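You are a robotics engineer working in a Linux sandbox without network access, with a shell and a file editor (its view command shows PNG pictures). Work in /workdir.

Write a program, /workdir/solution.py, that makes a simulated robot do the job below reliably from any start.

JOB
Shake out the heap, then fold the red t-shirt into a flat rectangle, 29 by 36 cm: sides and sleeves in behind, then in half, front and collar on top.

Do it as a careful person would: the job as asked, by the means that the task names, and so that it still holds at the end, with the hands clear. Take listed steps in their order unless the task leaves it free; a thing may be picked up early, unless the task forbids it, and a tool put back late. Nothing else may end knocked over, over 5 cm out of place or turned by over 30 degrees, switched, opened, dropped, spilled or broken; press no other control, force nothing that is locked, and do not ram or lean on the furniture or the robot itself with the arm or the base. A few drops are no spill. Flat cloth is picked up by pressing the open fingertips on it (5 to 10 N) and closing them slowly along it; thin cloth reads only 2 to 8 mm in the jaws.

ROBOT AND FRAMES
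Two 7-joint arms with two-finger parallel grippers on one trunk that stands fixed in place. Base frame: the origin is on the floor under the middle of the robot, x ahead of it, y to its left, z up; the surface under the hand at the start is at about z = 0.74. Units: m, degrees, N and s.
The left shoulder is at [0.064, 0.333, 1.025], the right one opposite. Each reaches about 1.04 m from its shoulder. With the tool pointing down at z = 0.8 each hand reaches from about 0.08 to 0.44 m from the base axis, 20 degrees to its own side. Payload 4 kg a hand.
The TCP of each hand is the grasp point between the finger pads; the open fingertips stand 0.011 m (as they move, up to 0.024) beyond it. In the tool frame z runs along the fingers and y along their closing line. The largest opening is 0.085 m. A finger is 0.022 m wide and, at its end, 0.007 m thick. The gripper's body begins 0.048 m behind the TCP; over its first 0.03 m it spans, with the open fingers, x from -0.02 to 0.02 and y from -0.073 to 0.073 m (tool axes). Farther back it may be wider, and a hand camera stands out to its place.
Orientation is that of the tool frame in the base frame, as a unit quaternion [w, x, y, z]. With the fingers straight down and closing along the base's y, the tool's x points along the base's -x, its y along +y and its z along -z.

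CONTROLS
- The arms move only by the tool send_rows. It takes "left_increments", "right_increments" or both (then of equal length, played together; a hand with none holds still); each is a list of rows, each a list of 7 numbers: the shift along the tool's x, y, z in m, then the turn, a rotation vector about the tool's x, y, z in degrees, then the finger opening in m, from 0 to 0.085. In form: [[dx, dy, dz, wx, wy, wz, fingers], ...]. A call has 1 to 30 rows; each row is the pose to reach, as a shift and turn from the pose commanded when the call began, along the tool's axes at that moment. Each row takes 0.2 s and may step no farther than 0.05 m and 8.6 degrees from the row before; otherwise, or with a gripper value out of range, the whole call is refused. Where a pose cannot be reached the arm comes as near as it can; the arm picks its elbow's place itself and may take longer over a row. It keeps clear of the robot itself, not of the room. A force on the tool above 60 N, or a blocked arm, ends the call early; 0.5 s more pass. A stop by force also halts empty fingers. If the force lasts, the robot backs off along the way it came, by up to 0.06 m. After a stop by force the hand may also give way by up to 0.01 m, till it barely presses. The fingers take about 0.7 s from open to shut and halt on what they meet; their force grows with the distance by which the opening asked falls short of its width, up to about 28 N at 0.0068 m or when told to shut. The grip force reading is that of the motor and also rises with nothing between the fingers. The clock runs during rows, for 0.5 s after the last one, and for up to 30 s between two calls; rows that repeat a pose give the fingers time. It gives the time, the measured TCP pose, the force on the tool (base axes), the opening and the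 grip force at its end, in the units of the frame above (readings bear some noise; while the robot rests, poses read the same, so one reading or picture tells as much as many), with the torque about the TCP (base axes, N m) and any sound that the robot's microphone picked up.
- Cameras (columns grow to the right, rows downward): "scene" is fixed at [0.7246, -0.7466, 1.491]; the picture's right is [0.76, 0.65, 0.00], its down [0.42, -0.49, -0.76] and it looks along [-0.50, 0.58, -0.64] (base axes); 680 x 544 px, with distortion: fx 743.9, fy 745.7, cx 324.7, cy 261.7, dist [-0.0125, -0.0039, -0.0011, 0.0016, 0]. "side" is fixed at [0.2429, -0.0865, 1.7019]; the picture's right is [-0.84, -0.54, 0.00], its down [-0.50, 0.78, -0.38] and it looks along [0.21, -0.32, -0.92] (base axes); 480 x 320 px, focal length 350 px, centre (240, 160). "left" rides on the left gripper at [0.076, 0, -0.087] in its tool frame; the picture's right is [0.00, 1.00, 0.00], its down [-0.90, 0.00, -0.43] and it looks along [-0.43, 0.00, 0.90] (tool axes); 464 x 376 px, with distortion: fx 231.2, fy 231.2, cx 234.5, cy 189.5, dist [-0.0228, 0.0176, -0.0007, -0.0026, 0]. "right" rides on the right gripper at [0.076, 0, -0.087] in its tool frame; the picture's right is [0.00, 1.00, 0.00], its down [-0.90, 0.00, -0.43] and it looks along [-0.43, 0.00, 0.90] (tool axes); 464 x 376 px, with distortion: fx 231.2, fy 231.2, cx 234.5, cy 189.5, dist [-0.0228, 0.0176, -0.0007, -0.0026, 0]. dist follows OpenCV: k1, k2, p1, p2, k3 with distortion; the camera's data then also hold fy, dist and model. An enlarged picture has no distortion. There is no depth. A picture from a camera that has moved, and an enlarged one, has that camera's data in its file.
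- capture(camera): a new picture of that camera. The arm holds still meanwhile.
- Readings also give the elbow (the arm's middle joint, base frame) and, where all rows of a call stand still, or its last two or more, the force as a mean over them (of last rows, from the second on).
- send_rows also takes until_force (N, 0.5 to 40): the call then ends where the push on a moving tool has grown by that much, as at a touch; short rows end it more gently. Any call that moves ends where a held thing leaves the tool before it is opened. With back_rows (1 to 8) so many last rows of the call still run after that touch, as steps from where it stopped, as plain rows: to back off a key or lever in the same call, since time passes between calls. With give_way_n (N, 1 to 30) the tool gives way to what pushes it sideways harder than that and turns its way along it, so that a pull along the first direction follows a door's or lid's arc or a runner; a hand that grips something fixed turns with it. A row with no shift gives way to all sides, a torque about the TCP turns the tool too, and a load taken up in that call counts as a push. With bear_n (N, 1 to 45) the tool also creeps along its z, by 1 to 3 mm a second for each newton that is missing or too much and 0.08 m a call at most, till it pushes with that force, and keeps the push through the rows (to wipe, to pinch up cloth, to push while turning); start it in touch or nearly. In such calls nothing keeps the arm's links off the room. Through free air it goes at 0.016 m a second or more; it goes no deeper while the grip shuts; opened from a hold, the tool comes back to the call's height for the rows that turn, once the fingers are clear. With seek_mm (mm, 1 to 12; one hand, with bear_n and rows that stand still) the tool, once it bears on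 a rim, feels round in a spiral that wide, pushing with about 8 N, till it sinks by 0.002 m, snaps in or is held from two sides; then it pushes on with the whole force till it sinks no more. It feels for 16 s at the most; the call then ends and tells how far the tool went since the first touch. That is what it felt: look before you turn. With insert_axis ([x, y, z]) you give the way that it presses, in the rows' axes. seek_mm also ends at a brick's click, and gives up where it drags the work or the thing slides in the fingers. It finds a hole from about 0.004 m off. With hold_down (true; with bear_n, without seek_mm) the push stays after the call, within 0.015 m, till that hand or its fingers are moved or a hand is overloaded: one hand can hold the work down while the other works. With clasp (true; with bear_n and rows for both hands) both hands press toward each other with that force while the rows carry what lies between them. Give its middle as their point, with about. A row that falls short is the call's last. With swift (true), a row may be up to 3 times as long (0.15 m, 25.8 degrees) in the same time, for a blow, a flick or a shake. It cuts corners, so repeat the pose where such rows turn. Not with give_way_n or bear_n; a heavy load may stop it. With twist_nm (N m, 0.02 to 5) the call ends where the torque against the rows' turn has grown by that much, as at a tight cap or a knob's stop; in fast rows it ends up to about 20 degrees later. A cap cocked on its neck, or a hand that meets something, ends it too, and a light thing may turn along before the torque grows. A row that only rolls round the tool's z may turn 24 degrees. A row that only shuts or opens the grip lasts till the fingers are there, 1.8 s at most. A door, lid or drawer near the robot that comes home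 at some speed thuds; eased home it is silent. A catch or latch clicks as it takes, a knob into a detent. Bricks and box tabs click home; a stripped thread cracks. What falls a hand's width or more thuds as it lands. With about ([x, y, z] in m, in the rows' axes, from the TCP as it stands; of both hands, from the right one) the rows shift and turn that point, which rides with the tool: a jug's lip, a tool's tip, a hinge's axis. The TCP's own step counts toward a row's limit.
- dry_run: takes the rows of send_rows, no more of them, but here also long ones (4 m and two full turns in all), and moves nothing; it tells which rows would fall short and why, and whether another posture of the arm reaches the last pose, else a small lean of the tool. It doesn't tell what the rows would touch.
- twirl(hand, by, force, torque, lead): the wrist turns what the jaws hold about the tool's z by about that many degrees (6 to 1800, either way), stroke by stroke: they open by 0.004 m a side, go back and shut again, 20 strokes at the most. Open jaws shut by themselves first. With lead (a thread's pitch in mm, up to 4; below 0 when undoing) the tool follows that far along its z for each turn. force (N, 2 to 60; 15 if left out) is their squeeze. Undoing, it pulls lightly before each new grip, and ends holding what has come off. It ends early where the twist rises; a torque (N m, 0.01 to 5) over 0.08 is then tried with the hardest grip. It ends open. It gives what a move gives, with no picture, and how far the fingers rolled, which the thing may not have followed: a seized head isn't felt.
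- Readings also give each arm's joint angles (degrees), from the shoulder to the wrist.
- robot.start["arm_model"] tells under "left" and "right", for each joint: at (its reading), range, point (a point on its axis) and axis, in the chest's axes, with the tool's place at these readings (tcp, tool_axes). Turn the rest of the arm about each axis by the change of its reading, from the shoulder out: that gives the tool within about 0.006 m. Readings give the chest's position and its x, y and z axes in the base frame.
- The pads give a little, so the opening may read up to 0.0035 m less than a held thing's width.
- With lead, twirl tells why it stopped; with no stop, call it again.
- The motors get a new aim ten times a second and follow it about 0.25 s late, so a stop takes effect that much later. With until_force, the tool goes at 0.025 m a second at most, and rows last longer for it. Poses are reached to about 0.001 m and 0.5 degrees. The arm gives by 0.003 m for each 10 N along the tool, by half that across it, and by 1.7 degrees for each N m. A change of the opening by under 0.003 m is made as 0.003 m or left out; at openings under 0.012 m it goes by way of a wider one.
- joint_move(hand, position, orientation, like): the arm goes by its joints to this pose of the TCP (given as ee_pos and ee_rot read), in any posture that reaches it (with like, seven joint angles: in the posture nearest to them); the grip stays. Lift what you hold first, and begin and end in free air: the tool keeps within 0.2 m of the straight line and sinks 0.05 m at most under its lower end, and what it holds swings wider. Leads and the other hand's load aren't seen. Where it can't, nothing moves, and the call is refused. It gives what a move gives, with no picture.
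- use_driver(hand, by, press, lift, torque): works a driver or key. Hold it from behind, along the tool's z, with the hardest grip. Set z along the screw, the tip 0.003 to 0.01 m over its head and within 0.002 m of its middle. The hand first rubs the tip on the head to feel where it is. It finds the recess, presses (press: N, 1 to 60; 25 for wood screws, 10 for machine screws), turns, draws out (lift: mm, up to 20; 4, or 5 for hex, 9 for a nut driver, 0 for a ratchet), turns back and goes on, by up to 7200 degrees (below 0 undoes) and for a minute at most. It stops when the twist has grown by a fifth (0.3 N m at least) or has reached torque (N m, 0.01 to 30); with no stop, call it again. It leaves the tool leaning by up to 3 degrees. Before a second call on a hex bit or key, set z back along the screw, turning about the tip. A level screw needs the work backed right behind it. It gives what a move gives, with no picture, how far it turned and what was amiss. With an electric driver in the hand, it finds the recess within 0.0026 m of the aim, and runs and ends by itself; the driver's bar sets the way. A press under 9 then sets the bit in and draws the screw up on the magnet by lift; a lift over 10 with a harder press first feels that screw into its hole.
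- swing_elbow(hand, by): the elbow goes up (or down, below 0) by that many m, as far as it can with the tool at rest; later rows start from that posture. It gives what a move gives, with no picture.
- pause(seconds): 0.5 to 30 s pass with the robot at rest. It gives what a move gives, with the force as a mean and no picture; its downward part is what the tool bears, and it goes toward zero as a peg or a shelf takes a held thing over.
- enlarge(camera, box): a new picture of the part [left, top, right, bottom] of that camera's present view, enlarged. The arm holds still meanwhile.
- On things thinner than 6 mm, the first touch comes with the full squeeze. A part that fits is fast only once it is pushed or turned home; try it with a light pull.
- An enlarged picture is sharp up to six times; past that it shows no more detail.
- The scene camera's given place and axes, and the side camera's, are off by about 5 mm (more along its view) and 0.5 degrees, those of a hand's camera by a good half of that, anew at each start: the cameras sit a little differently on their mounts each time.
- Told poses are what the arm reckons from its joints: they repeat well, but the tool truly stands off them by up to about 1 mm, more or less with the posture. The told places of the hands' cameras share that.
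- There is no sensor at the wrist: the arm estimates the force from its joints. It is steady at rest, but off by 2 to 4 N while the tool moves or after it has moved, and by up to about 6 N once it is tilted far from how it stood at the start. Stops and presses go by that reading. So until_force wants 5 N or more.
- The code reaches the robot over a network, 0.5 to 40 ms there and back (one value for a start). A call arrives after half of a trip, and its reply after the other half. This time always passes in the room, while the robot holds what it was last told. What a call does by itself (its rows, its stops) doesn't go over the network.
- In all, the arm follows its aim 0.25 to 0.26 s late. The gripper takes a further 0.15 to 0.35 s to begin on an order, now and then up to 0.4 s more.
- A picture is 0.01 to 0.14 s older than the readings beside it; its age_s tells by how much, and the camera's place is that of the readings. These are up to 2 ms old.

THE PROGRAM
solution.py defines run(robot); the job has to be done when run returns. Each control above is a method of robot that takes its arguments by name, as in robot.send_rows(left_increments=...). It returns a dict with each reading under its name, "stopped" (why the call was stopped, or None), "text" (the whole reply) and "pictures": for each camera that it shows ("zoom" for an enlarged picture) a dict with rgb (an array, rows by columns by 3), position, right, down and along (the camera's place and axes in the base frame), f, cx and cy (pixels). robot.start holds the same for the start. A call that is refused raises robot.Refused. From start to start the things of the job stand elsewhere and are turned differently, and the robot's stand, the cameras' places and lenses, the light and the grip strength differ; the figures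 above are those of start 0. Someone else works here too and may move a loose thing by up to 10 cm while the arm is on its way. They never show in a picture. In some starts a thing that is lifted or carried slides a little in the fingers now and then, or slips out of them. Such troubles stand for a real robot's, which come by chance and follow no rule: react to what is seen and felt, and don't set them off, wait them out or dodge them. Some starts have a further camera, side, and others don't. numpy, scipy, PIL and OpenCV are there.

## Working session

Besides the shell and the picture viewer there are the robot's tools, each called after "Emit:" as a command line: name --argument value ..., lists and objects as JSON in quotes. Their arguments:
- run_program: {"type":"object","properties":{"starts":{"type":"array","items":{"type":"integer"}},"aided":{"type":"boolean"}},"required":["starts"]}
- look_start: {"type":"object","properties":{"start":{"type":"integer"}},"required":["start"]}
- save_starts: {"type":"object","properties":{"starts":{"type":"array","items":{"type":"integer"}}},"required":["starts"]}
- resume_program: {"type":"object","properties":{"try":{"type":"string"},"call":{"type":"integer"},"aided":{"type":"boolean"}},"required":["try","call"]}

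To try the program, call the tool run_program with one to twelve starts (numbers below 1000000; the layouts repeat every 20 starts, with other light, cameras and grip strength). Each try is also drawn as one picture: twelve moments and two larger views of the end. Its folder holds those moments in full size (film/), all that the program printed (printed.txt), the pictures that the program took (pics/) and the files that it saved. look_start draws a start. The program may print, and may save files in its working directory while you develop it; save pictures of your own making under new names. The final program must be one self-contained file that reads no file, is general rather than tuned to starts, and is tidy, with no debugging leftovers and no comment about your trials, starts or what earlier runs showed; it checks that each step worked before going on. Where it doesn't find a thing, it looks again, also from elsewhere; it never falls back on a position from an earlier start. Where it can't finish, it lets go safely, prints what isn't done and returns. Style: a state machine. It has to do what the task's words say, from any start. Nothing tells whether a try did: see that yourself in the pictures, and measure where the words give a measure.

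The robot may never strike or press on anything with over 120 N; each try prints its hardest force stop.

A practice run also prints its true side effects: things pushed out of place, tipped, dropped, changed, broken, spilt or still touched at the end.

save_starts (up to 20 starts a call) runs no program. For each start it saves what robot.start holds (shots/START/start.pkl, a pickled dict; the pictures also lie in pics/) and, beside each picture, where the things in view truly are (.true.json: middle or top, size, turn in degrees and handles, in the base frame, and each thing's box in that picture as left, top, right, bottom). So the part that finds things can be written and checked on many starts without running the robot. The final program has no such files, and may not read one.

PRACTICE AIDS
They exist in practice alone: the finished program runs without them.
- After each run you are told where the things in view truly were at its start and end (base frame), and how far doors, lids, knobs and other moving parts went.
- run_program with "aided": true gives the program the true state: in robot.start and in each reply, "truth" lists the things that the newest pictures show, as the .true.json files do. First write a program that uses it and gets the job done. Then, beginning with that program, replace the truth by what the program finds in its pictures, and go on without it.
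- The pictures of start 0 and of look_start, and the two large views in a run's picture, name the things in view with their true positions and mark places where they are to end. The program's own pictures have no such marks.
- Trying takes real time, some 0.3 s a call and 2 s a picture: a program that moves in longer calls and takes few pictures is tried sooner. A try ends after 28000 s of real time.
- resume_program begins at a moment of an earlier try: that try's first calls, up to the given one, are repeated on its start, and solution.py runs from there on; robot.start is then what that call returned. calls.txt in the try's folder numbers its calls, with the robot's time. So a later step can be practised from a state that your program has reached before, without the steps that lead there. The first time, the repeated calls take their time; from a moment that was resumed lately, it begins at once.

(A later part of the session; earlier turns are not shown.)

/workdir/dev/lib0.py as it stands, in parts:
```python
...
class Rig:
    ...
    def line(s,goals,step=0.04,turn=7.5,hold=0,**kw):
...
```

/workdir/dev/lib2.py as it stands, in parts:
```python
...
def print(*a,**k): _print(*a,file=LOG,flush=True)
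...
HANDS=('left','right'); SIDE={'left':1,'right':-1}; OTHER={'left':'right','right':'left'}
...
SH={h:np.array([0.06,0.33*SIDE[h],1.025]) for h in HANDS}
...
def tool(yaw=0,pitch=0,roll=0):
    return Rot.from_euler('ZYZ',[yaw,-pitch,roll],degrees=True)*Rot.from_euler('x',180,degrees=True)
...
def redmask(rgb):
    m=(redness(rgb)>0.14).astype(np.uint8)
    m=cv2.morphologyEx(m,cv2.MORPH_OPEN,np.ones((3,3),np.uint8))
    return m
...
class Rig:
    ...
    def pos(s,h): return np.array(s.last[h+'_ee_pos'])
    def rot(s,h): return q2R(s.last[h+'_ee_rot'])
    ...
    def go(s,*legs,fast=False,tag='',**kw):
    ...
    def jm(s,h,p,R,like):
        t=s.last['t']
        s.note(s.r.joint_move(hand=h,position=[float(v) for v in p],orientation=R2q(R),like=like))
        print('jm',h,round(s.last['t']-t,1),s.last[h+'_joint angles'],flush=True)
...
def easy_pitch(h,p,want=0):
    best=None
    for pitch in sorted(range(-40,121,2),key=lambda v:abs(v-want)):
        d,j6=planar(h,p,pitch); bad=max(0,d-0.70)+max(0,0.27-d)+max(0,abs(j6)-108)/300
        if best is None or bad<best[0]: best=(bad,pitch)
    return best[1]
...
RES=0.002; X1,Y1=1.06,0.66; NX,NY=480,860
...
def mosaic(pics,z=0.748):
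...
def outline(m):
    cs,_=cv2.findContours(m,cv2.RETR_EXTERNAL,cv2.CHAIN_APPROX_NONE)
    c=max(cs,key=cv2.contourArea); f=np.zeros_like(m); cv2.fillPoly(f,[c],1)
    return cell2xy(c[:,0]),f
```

View /workdir/view/a.jpg

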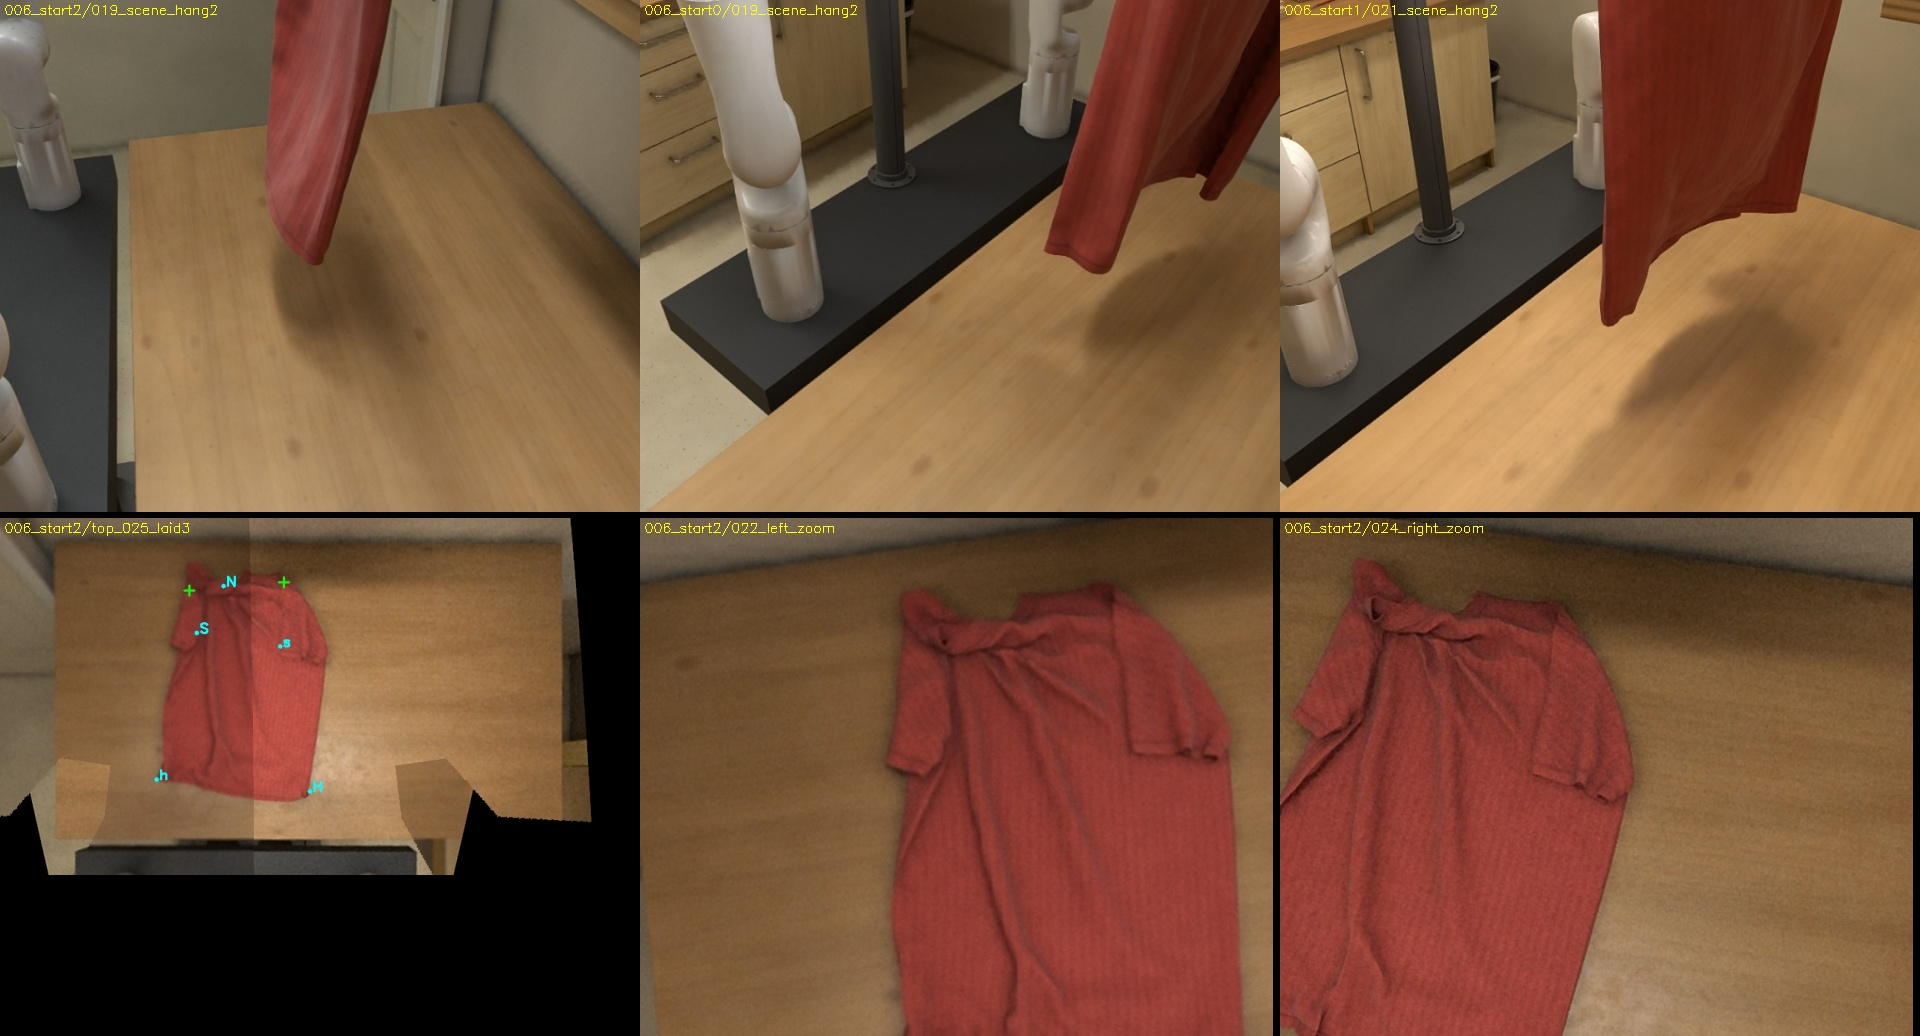

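```bash
cd /workdir; python3 - <<'E'
import cv2,glob,numpy as np
ims=[]
for s in range(6):
    f=glob.glob(f'runs/006_start{s}/top_*laid2.jpg')[0]
    ims.append(cv2.resize(cv2.imread(f)[40:440,140:560],None,fx=1.5,fy=1.5,interpolation=cv2.INTER_CUBIC))
cv2.imwrite('view/a.jpg',np.vstack([np.hstack(ims[:3]),np.hstack(ims[3:])]))
E
grep -n "" runs/006_start0/calls.txt | sed -n 36,60p
```

```text
36:36 98.5 s send_rows
37:37 107.2 s send_rows
38:38 110.6 s send_rows
39:39 113.8 s send_rows
40:40 114.5 s send_rows
41:41 117.2 s send_rows
42:42 117.2 s capture
43:43 121.3 s send_rows
44:44 122.6 s send_rows
45:45 126.4 s send_rows
46:46 126.4 s capture
47:47 126.4 s capture
48:48 126.5 s enlarge
49:49 126.5 s enlarge
50:50 126.6 s enlarge
51:51 126.6 s enlarge
52:52 131.6 s send_rows
53:53 140.1 s send_rows
54:54 144.1 s send_rows
55:55 145.5 s send_rows
56:56 146.2 s send_rows
57:57 148.6 s send_rows
58:58 148.6 s capture
59:59 152.6 s send_rows
60:60 154.7 s send_rows
```

View /workdir/view/a.jpg

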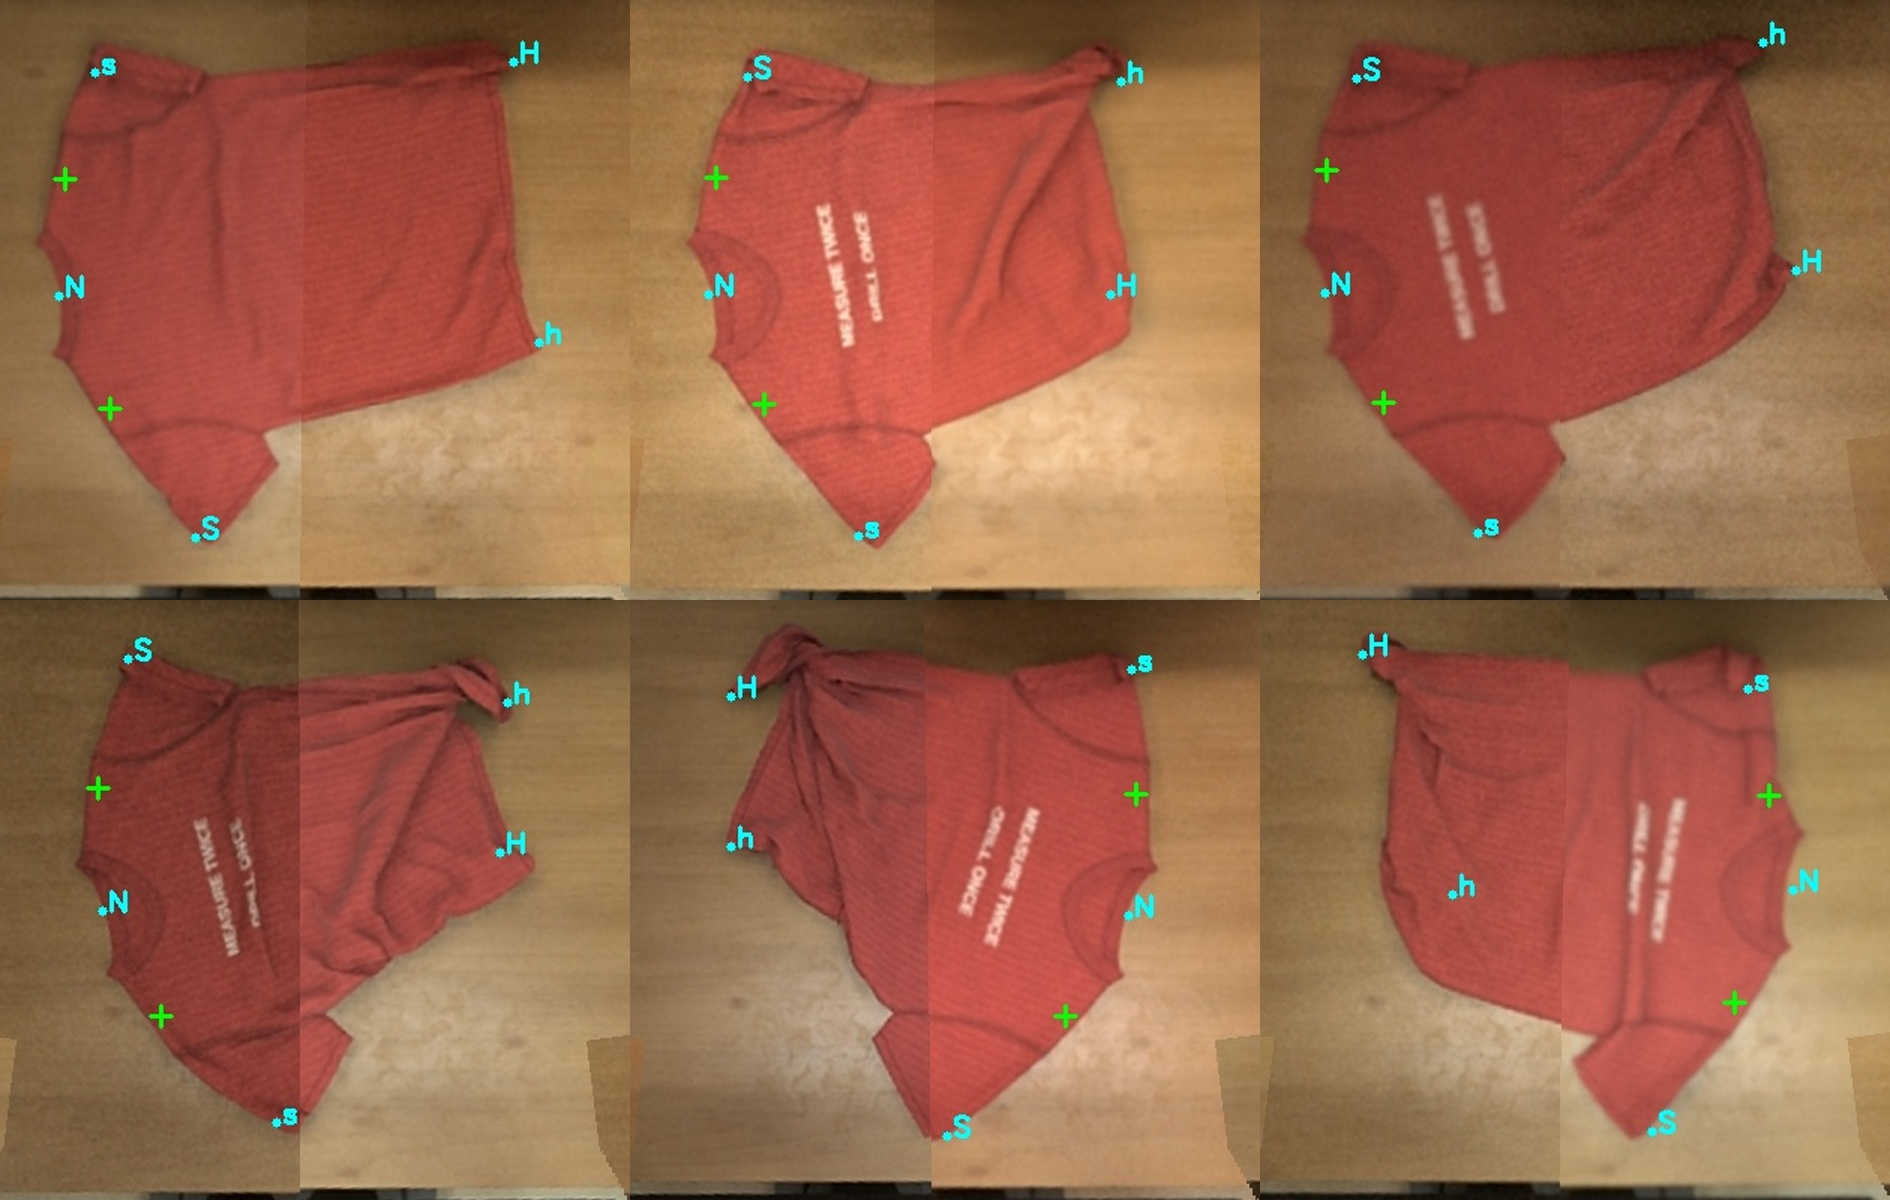

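```bash
cd /workdir; cat > dev/rec.py <<'E'
import sys,glob,pickle; sys.path.insert(0,'/workdir/dev')
from lib2 import *
from scipy.ndimage import gaussian_filter1d
DS=0.004
def resample(z,ds=DS):
    z=np.r_[z,z[0]]; s=np.r_[0,np.cumsum(abs(np.diff(z)))]; t=np.arange(0,s[-1],ds)
    return np.interp(t,s,z.real)+1j*np.interp(t,s,z.imag)
def contour(im):
    c,f=outline(redmask(im)); z=c[:,0]+1j*c[:,1]
    if np.sum((z.conj()*np.roll(z,-1)).imag)<0: z=z[::-1]
    z=gaussian_filter1d(z.real,1.5,mode='wrap')+1j*gaussian_filter1d(z.imag,1.5,mode='wrap')
    return resample(z),f
def match(z,t):
    n=len(t); W=z[(np.arange(len(z))[:,None]+np.arange(n))%len(z)]; m=W.mean(1); W=W-m[:,None]; t0=t-t.mean()
    r=W@t0.conj(); r/=abs(r); e=np.sqrt((abs(W-r[:,None]*t0)**2).mean(1))
    return e,r,m-r*t.mean()
def views(pat):
    for d in sorted(glob.glob(pat)):
        fs=sorted(glob.glob(d+'/snap_*_left_*.pkl'))
        for f in fs:
            n=int(f.split('snap_')[1][:3]); tag=f.split('_left_')[1][:-4]
            g=d+f'/snap_{n+1:03d}_right_{tag}.pkl'
            if tag in('zoom','rope') or not os.path.exists(g): continue
            a,b=[pickle.load(open(x,'rb')) for x in (f,g)]
            yield d.split('/')[-1]+' '+tag,a,b
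if __name__=='__main__':
    half=[(0,-0.02),(0.035,-0.018),(0.06,-0.011),(0.078,0),(0.091,-0.015),(0.206,-0.068),(0.356,-0.185)]
    P=np.array([b+1j*a for a,b in half]); P=np.r_[P[:0:-1].conj(),P]
    s=np.r_[0,np.cumsum(abs(np.diff(P)))]; s-=s[-1]/2; t=np.arange(-50,51)*DS; T=np.interp(t,s,P.real)+1j*np.interp(t,s,P.imag)
    out=np.full((1100,1100,3),255,np.uint8); rng=np.random.default_rng(0)
    for name,a,b in list(views('/workdir/runs/006_start*'))+list(views('/workdir/runs/005_start*')):
        im,_=mosaic([a['pic'],b['pic']]); z,f=contour(im); e,r,o=match(z,T); i=np.argmin(e)
        tr=[t for t in b['rep']['truth'] if 'own_corners' in t][0]; N=tr['neck'][0]+1j*tr['neck'][1]
        print(name,round(e[i]*1000,1),'neck err',np.round((N-o[i])/r[i],3),'area',round(f.sum()*RES**2,3),tr['lies_open'])
        if e[i]<0.005 and abs(N-o[i])<0.05:
            w=(z-o[i])/r[i]
            if w[np.argmax(abs(w.imag))].imag<0: w=w.conj()
            cv2.polylines(out,[np.c_[550+w.imag*1300,60-w.real*1300].astype(np.int32)],True,[int(v) for v in rng.integers(0,220,3)],1,cv2.LINE_AA)
    for k in range(-8,16):
        cv2.line(out,(550+k*65,0),(550+k*65,1100),(220,220,220) if k%2 else (170,170,170)); cv2.line(out,(0,60+k*65),(1100,60+k*65),(220,220,220) if k%2 else (170,170,170))
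    cv2.imwrite('/workdir/view/a.jpg',out)
E
python3 dev/rec.py
```

```text
006_start0 heap 28.1 neck err (-0.016+0.106j) area 0.04 0.13
006_start0 laid 4.7 neck err (-0.02-0.001j) area 0.182 0.55
006_start0 laid2 3.6 neck err (-0.018+0.004j) area 0.303 0.89
006_start0 laid3 19.8 neck err (-0.213+0.019j) area 0.082 0.25
006_start1 heap 26.0 neck err (-0.063+0.043j) area 0.04 0.11
006_start1 heap 25.8 neck err (-0.063+0.043j) area 0.04 0.11
006_start1 laid 6.9 neck err (-0.007+0.001j) area 0.203 0.6
006_start1 laid2 3.8 neck err (-0.013-0.004j) area 0.262 0.77
006_start1 laid3 19.8 neck err (-0.055-0.021j) area 0.052 0.16
006_start2 heap 25.9 neck err (-0.018+0.104j) area 0.041 0.13
006_start2 laid 5.8 neck err (-0.011+0.002j) area 0.213 0.62
006_start2 laid2 4.4 neck err (-0.016-0.001j) area 0.292 0.84
006_start2 laid3 11.1 neck err (-0.205+0.188j) area 0.229 0.67
006_start3 heap 26.3 neck err (-0.063+0.046j) area 0.04 0.11
006_start3 laid 6.1 neck err (-0.011+0.012j) area 0.17 0.5
006_start3 laid2 4.6 neck err (-0.017-0.007j) area 0.247 0.72
006_start3 laid3 10.1 neck err (-0.042-0.193j) area 0.056 0.17
006_start4 heap 27.5 neck err (-0.023+0.107j) area 0.04 0.13
006_start4 laid 3.3 neck err (-0.013+0.003j) area 0.201 0.59
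006_start4 laid2 4.1 neck err (-0.015+0.008j) area 0.248 0.71
006_start4 laid3 14.3 neck err (-0.084+0.077j) area 0.056 0.17
006_start5 heap 32.5 neck err (-0.053+0.057j) area 0.036 0.12
006_start5 laid 5.4 neck err (-0.005-0.001j) area 0.203 0.62
006_start5 laid2 4.6 neck err (-0.002+0.004j) area 0.261 0.78
006_start5 laid3 4.3 neck err (-0.002+0.004j) area 0.26 0.78
005_start0 heap 26.4 neck err (-0.011+0.099j) area 0.04 0.13
005_start0 laid 14.8 neck err (-0.011-0.28j) area 0.154 0.45
005_start0 laid2 13.0 neck err (0.008-0.296j) area 0.075 0.24
005_start1 heap 23.9 neck err (-0.058+0.04j) area 0.042 0.11
005_start1 laid 11.7 neck err (-0.058+0.08j) area 0.16 0.48
005_start1 laid2 12.5 neck err (-0.633-0.005j) area 0.24 0.71
005_start10 heap 28.1 neck err (-0.018+0.109j) area 0.039 0.13
005_start10 laid 11.1 neck err (-0.069-0.204j) area 0.099 0.29
005_start10 laid2 11.3 neck err (-0.138-0.073j) area 0.093 0.27
005_start11 heap 28.0 neck err (-0.017+0.114j) area 0.039 0.13
005_start11 laid 9.6 neck err (-0.034+0.155j) area 0.2 0.58
005_start11 laid2 12.4 neck err (-0.161+0.115j) area 0.063 0.2
005_start15 heap 29.4 neck err (-0.054-0.06j) area 0.037 0.12
005_start15 laid 8.8 neck err (-0.07-0.147j) area 0.214 0.6
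005_start15 laid2 9.1 neck err (-0.06-0.144j) area 0.216 0.61
005_start19 heap 30.3 neck err (-0.055-0.057j) area 0.036 0.12
005_start19 laid 3.1 neck err (-0.012+0.004j) area 0.172 0.5
005_start19 laid2 8.5 neck err (-0.072+0.02j) area 0.232 0.67
005_start2 heap 24.9 neck err (-0.016+0.1j) area 0.041 0.13
005_start2 laid 3.8 neck err (-0.014+0.004j) area 0.186 0.54
005_start2 laid2 7.9 neck err (-0.383+0.136j) area 0.207 0.6
005_start3 heap 24.3 neck err (-0.059+0.044j) area 0.041 0.11
005_start3 laid 9.6 neck err (-0.068+0.106j) area 0.171 0.51
005_start3 laid2 5.4 neck err (-0.017-0.049j) area 0.215 0.63
005_start4 heap 27.8 neck err (-0.025+0.109j) area 0.039 0.13
005_start4 laid 11.3 neck err (-0.24+0.376j) area 0.179 0.51
005_start4 laid2 6.8 neck err (-0.007+0.018j) area 0.224 0.65
005_start5 heap 31.2 neck err (-0.043-0.053j) area 0.035 0.12
005_start5 laid 9.8 neck err (-0.181+0.299j) area 0.08 0.25
005_start5 laid2 7.4 neck err (-0.119-0.168j) area 0.072 0.22
005_start6 heap 25.3 neck err (-0.009+0.11j) area 0.041 0.13
005_start6 laid 3.9 neck err (-0.017+0.006j) area 0.198 0.57
005_start6 laid2 9.4 neck err (-0.013-0.014j) area 0.153 0.45
005_start7 heap 24.9 neck err (-0.018+0.097j) area 0.041 0.13
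005_start7 laid 3.2 neck err (-0.013-0.002j) area 0.192 0.57
005_start7 laid2 9.6 neck err (-0.034+0.149j) area 0.218 0.64
```

View /workdir/view/a.jpg

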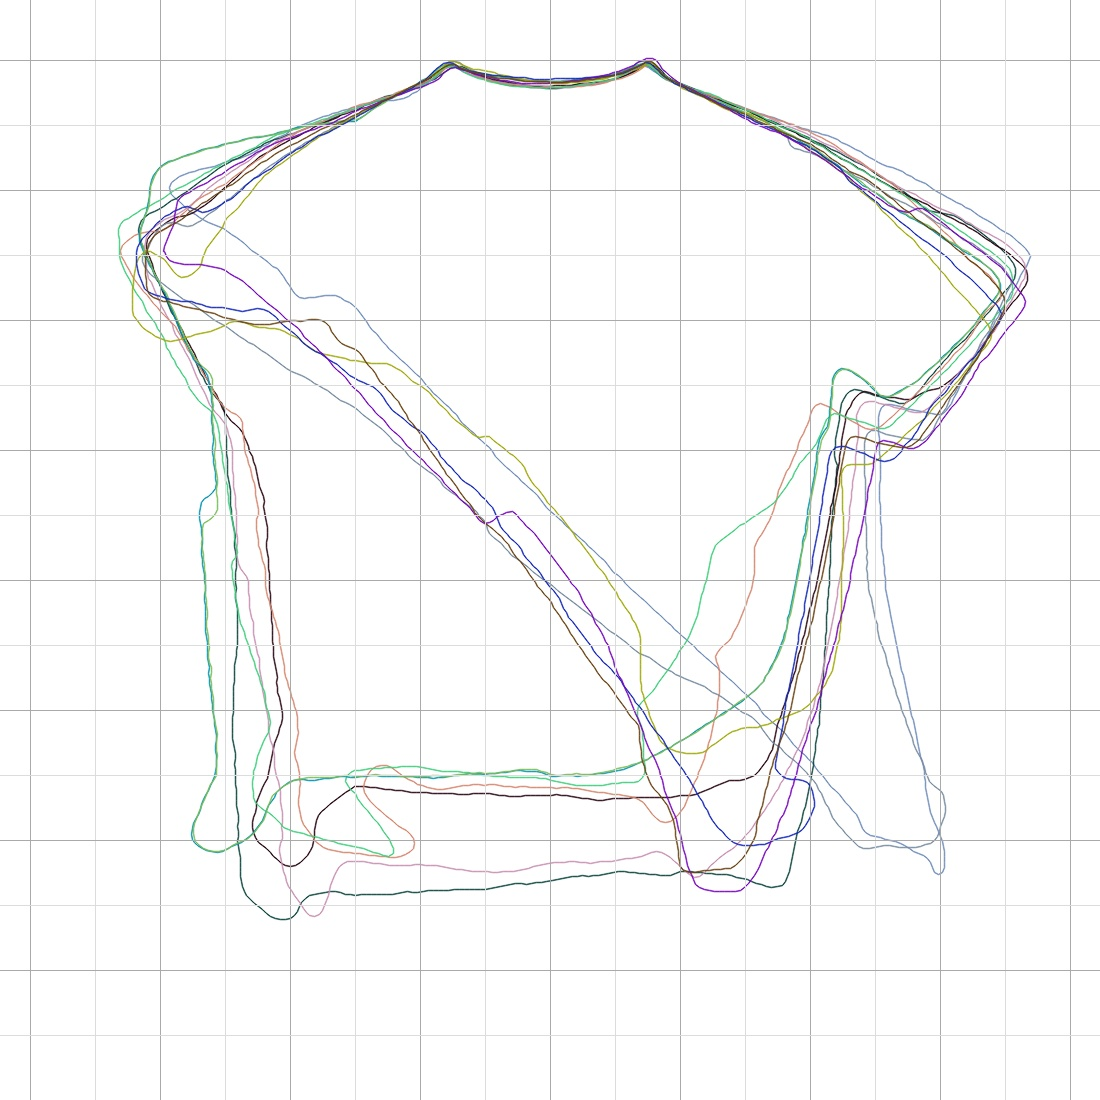

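```bash
cd /workdir; cat > dev/e6.py <<'E'
def lookpose(h):
    p=np.array([0.36,-0.02+0.16*SIDE[h],1.38]); return [p,tool(-SIDE[h]*8,30),OPEN]
def dry(R,legs):
    a={}
    for h in HANDS:
        p0,R0=R.pos(h),R.rot(h)
        a[h+'_increments']=[[*map(float,R0.inv().apply(np.array(l[h][0])-p0)),*map(float,(R0.inv()*l[h][1]).as_rotvec(degrees=True)),0.045] for l in legs]
    t=time.time(); rep=R.r.dry_run(**a); return rep,time.time()-t
def lean(d,yaw):
    d=np.array(d,float); n=np.linalg.norm(d)
    return Rot.from_rotvec(np.radians([d[1],-d[0],0]))*tool(yaw,0)
def run(robot):
    R=Rig(robot)
    for h in HANDS: R.jm(h,[0.50,0.30*SIDE[h],1.2],tool(0,25),[0,10,0,55,0,90,0])
    R.go({h:lookpose(h) for h in HANDS},fast=True,tag='look')
    first=True
    for far in HANDS:
      near=OTHER[far]
      for y0 in (0.15,0.22,0.30):
        for tn in (0,20,35):
          for sy in (0,15):
            legs=[]
            for y,z in ((y0,1.0),(y0,0.77),(y0-0.1,0.9),(y0-0.3,0.95),(y0-0.45,0.85),(y0-0.6,0.78)):
                l={}
                for h,x in ((far,0.70),(near,0.50)):
                    p=np.array([x,y,z]); u=p[:2]-SH[h][:2]; u/=np.linalg.norm(u)
                    d=u*easy_pitch(h,p)*1.1+[0,-SIDE[h]*sy]
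                    if h==near: d=d+[tn,0]
                    l[h]=[p,lean(d,0 if h==far else 180-SIDE[h]*0.01*-1)]
                    if h==near: l[h][1]=lean(d,0)
                legs.append(l)
            rep,dt=dry(R,legs)
            if first: print({k:v for k,v in rep.items() if k!='pictures'}); first=False
            print(far,y0,tn,sy,round(dt,1),rep['text'][:700].replace('\n',' | '))
E
cat dev/lib2.py dev/e6.py > solution.py
```

```text
(no output)
```

Emit:
run_program --starts '[1]' --aided true

```text
start 1: the program ran to its end; ended at 18 s after 39 calls; force stops 0; side effects: none; picture: runs/007_start1/film.png
truly, at the start (base frame, m): red work t-shirt middle [0.454, -0.166, 0.79], its own corners (two of the hem, then the upper outer ends) [[0.363, -0.125, 0.742], [0.395, -0.145, 0.742], [0.36, -0.254, 0.76], [0.372, -0.211, 0.743]], the middle of its top edge [0.511, -0.165, 0.829], 11% lying open
truly, at the end (base frame, m): red work t-shirt middle [0.454, -0.166, 0.79], its own corners (two of the hem, then the upper outer ends) [[0.363, -0.125, 0.742], [0.395, -0.145, 0.742], [0.36, -0.254, 0.76], [0.372, -0.211, 0.743]], the middle of its top edge [0.511, -0.165, 0.829], 11% lying open
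```

```bash
cd /workdir; cut -c1-520 runs/007_start1/log.txt
```

```text
jm left 8.1 [-14.0, 0.4, -19.5, 83.2, 2.7, 71.6, -5.7]
jm right 7.6 [-3.3, 0.0, -8.6, 83.7, 2.3, 71.4, -5.7]
[look] rows 4 sim 1.7 real 2 t 17.4 | l [0.3591, 0.1408, 1.3807] F[-0.6, -2.1, 0.3] o0.0853 q[2, -2, -42, 51, 16, 105, -28] | r [0.3589, -0.1802, 1.3801] F[2.4, -0.6, -1.2] o0.0853 q[7, -6, -25, 55, 9, 103, -20]
{'stopped': None, 'text': 'every row is in reach', 'every row is in reach': '', 'truth': [{'name': 'red work t-shirt', 'centre': [0.454, -0.166, 0.79], 'corners': [[0.356, -0.069, 0.757], [0.367, -0.277, 0.742], [0.562, -0.211, 0.817], [0.529, -0.09, 0.846]], 'top_z': 0.887, 'own_corners': [[0.363, -0.125, 0.742], [0.395, -0.145, 0.742], [0.36, -0.254, 0.76], [0.372, -0.211, 0.743]], 'lies_open': 0.11, 'neck': [0.511, -0.165, 0.829]}]}
left 0.15 0 0 0.3 every row is in reach
left 0.15 0 15 0.9 left hand would fall short: row 6 (row 6: joint 4 at its end (1 is at the shoulder); short by 0.015 m and 3.0 degrees; no clear posture reaches the last pose from here)
left 0.15 20 0 0.3 every row is in reach
left 0.15 20 15 1.0 left hand would fall short: row 6 (row 6: joint 4 at its end (1 is at the shoulder); short by 0.015 m and 3.0 degrees; no clear posture reaches the last pose from here)
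left 0.15 35 0 0.3 every row is in reach
left 0.15 35 15 0.9 left hand would fall short: row 6 (row 6: joint 4 at its end (1 is at the shoulder); short by 0.015 m and 3.0 degrees; no clear posture reaches the last pose from here)
left 0.22 0 0 0.6 every row is in reach
left 0.22 0 15 0.2 every row is in reach
left 0.22 20 0 0.2 every row is in reach
left 0.22 20 15 0.2 every row is in reach
left 0.22 35 0 0.3 every row is in reach
left 0.22 35 15 0.3 every row is in reach
left 0.3 0 0 0.3 every row is in reach
left 0.3 0 15 0.3 every row is in reach
left 0.3 20 0 0.2 every row is in reach
left 0.3 20 15 0.3 every row is in reach
left 0.3 35 0 0.3 every row is in reach
left 0.3 35 15 0.7 every row is in reach
right 0.15 0 0 0.8 left hand would fall short: row 4 (row 4: the arm would meet the other arm; short by 0.036 m and 0.0 degrees; another posture of the arm reaches the last pose)
right 0.15 0 15 0.2 every row is in reach
right 0.15 20 0 0.2 every row is in reach
right 0.15 20 15 0.3 every row is in reach
right 0.15 35 0 0.4 every row is in reach
right 0.15 35 15 0.3 every row is in reach
right 0.22 0 0 0.3 every row is in reach
right 0.22 0 15 0.3 every row is in reach
right 0.22 20 0 0.2 every row is in reach
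right 0.22 20 15 0.2 every row is in reach
right 0.22 35 0 0.3 every row is in reach
right 0.22 35 15 0.3 every row is in reach
right 0.3 0 0 0.3 every row is in reach
right 0.3 0 15 0.3 every row is in reach
right 0.3 20 0 0.3 every row is in reach
right 0.3 20 15 0.2 every row is in reach
right 0.3 35 0 0.3 every row is in reach
right 0.3 35 15 0.3 every row is in reach
```

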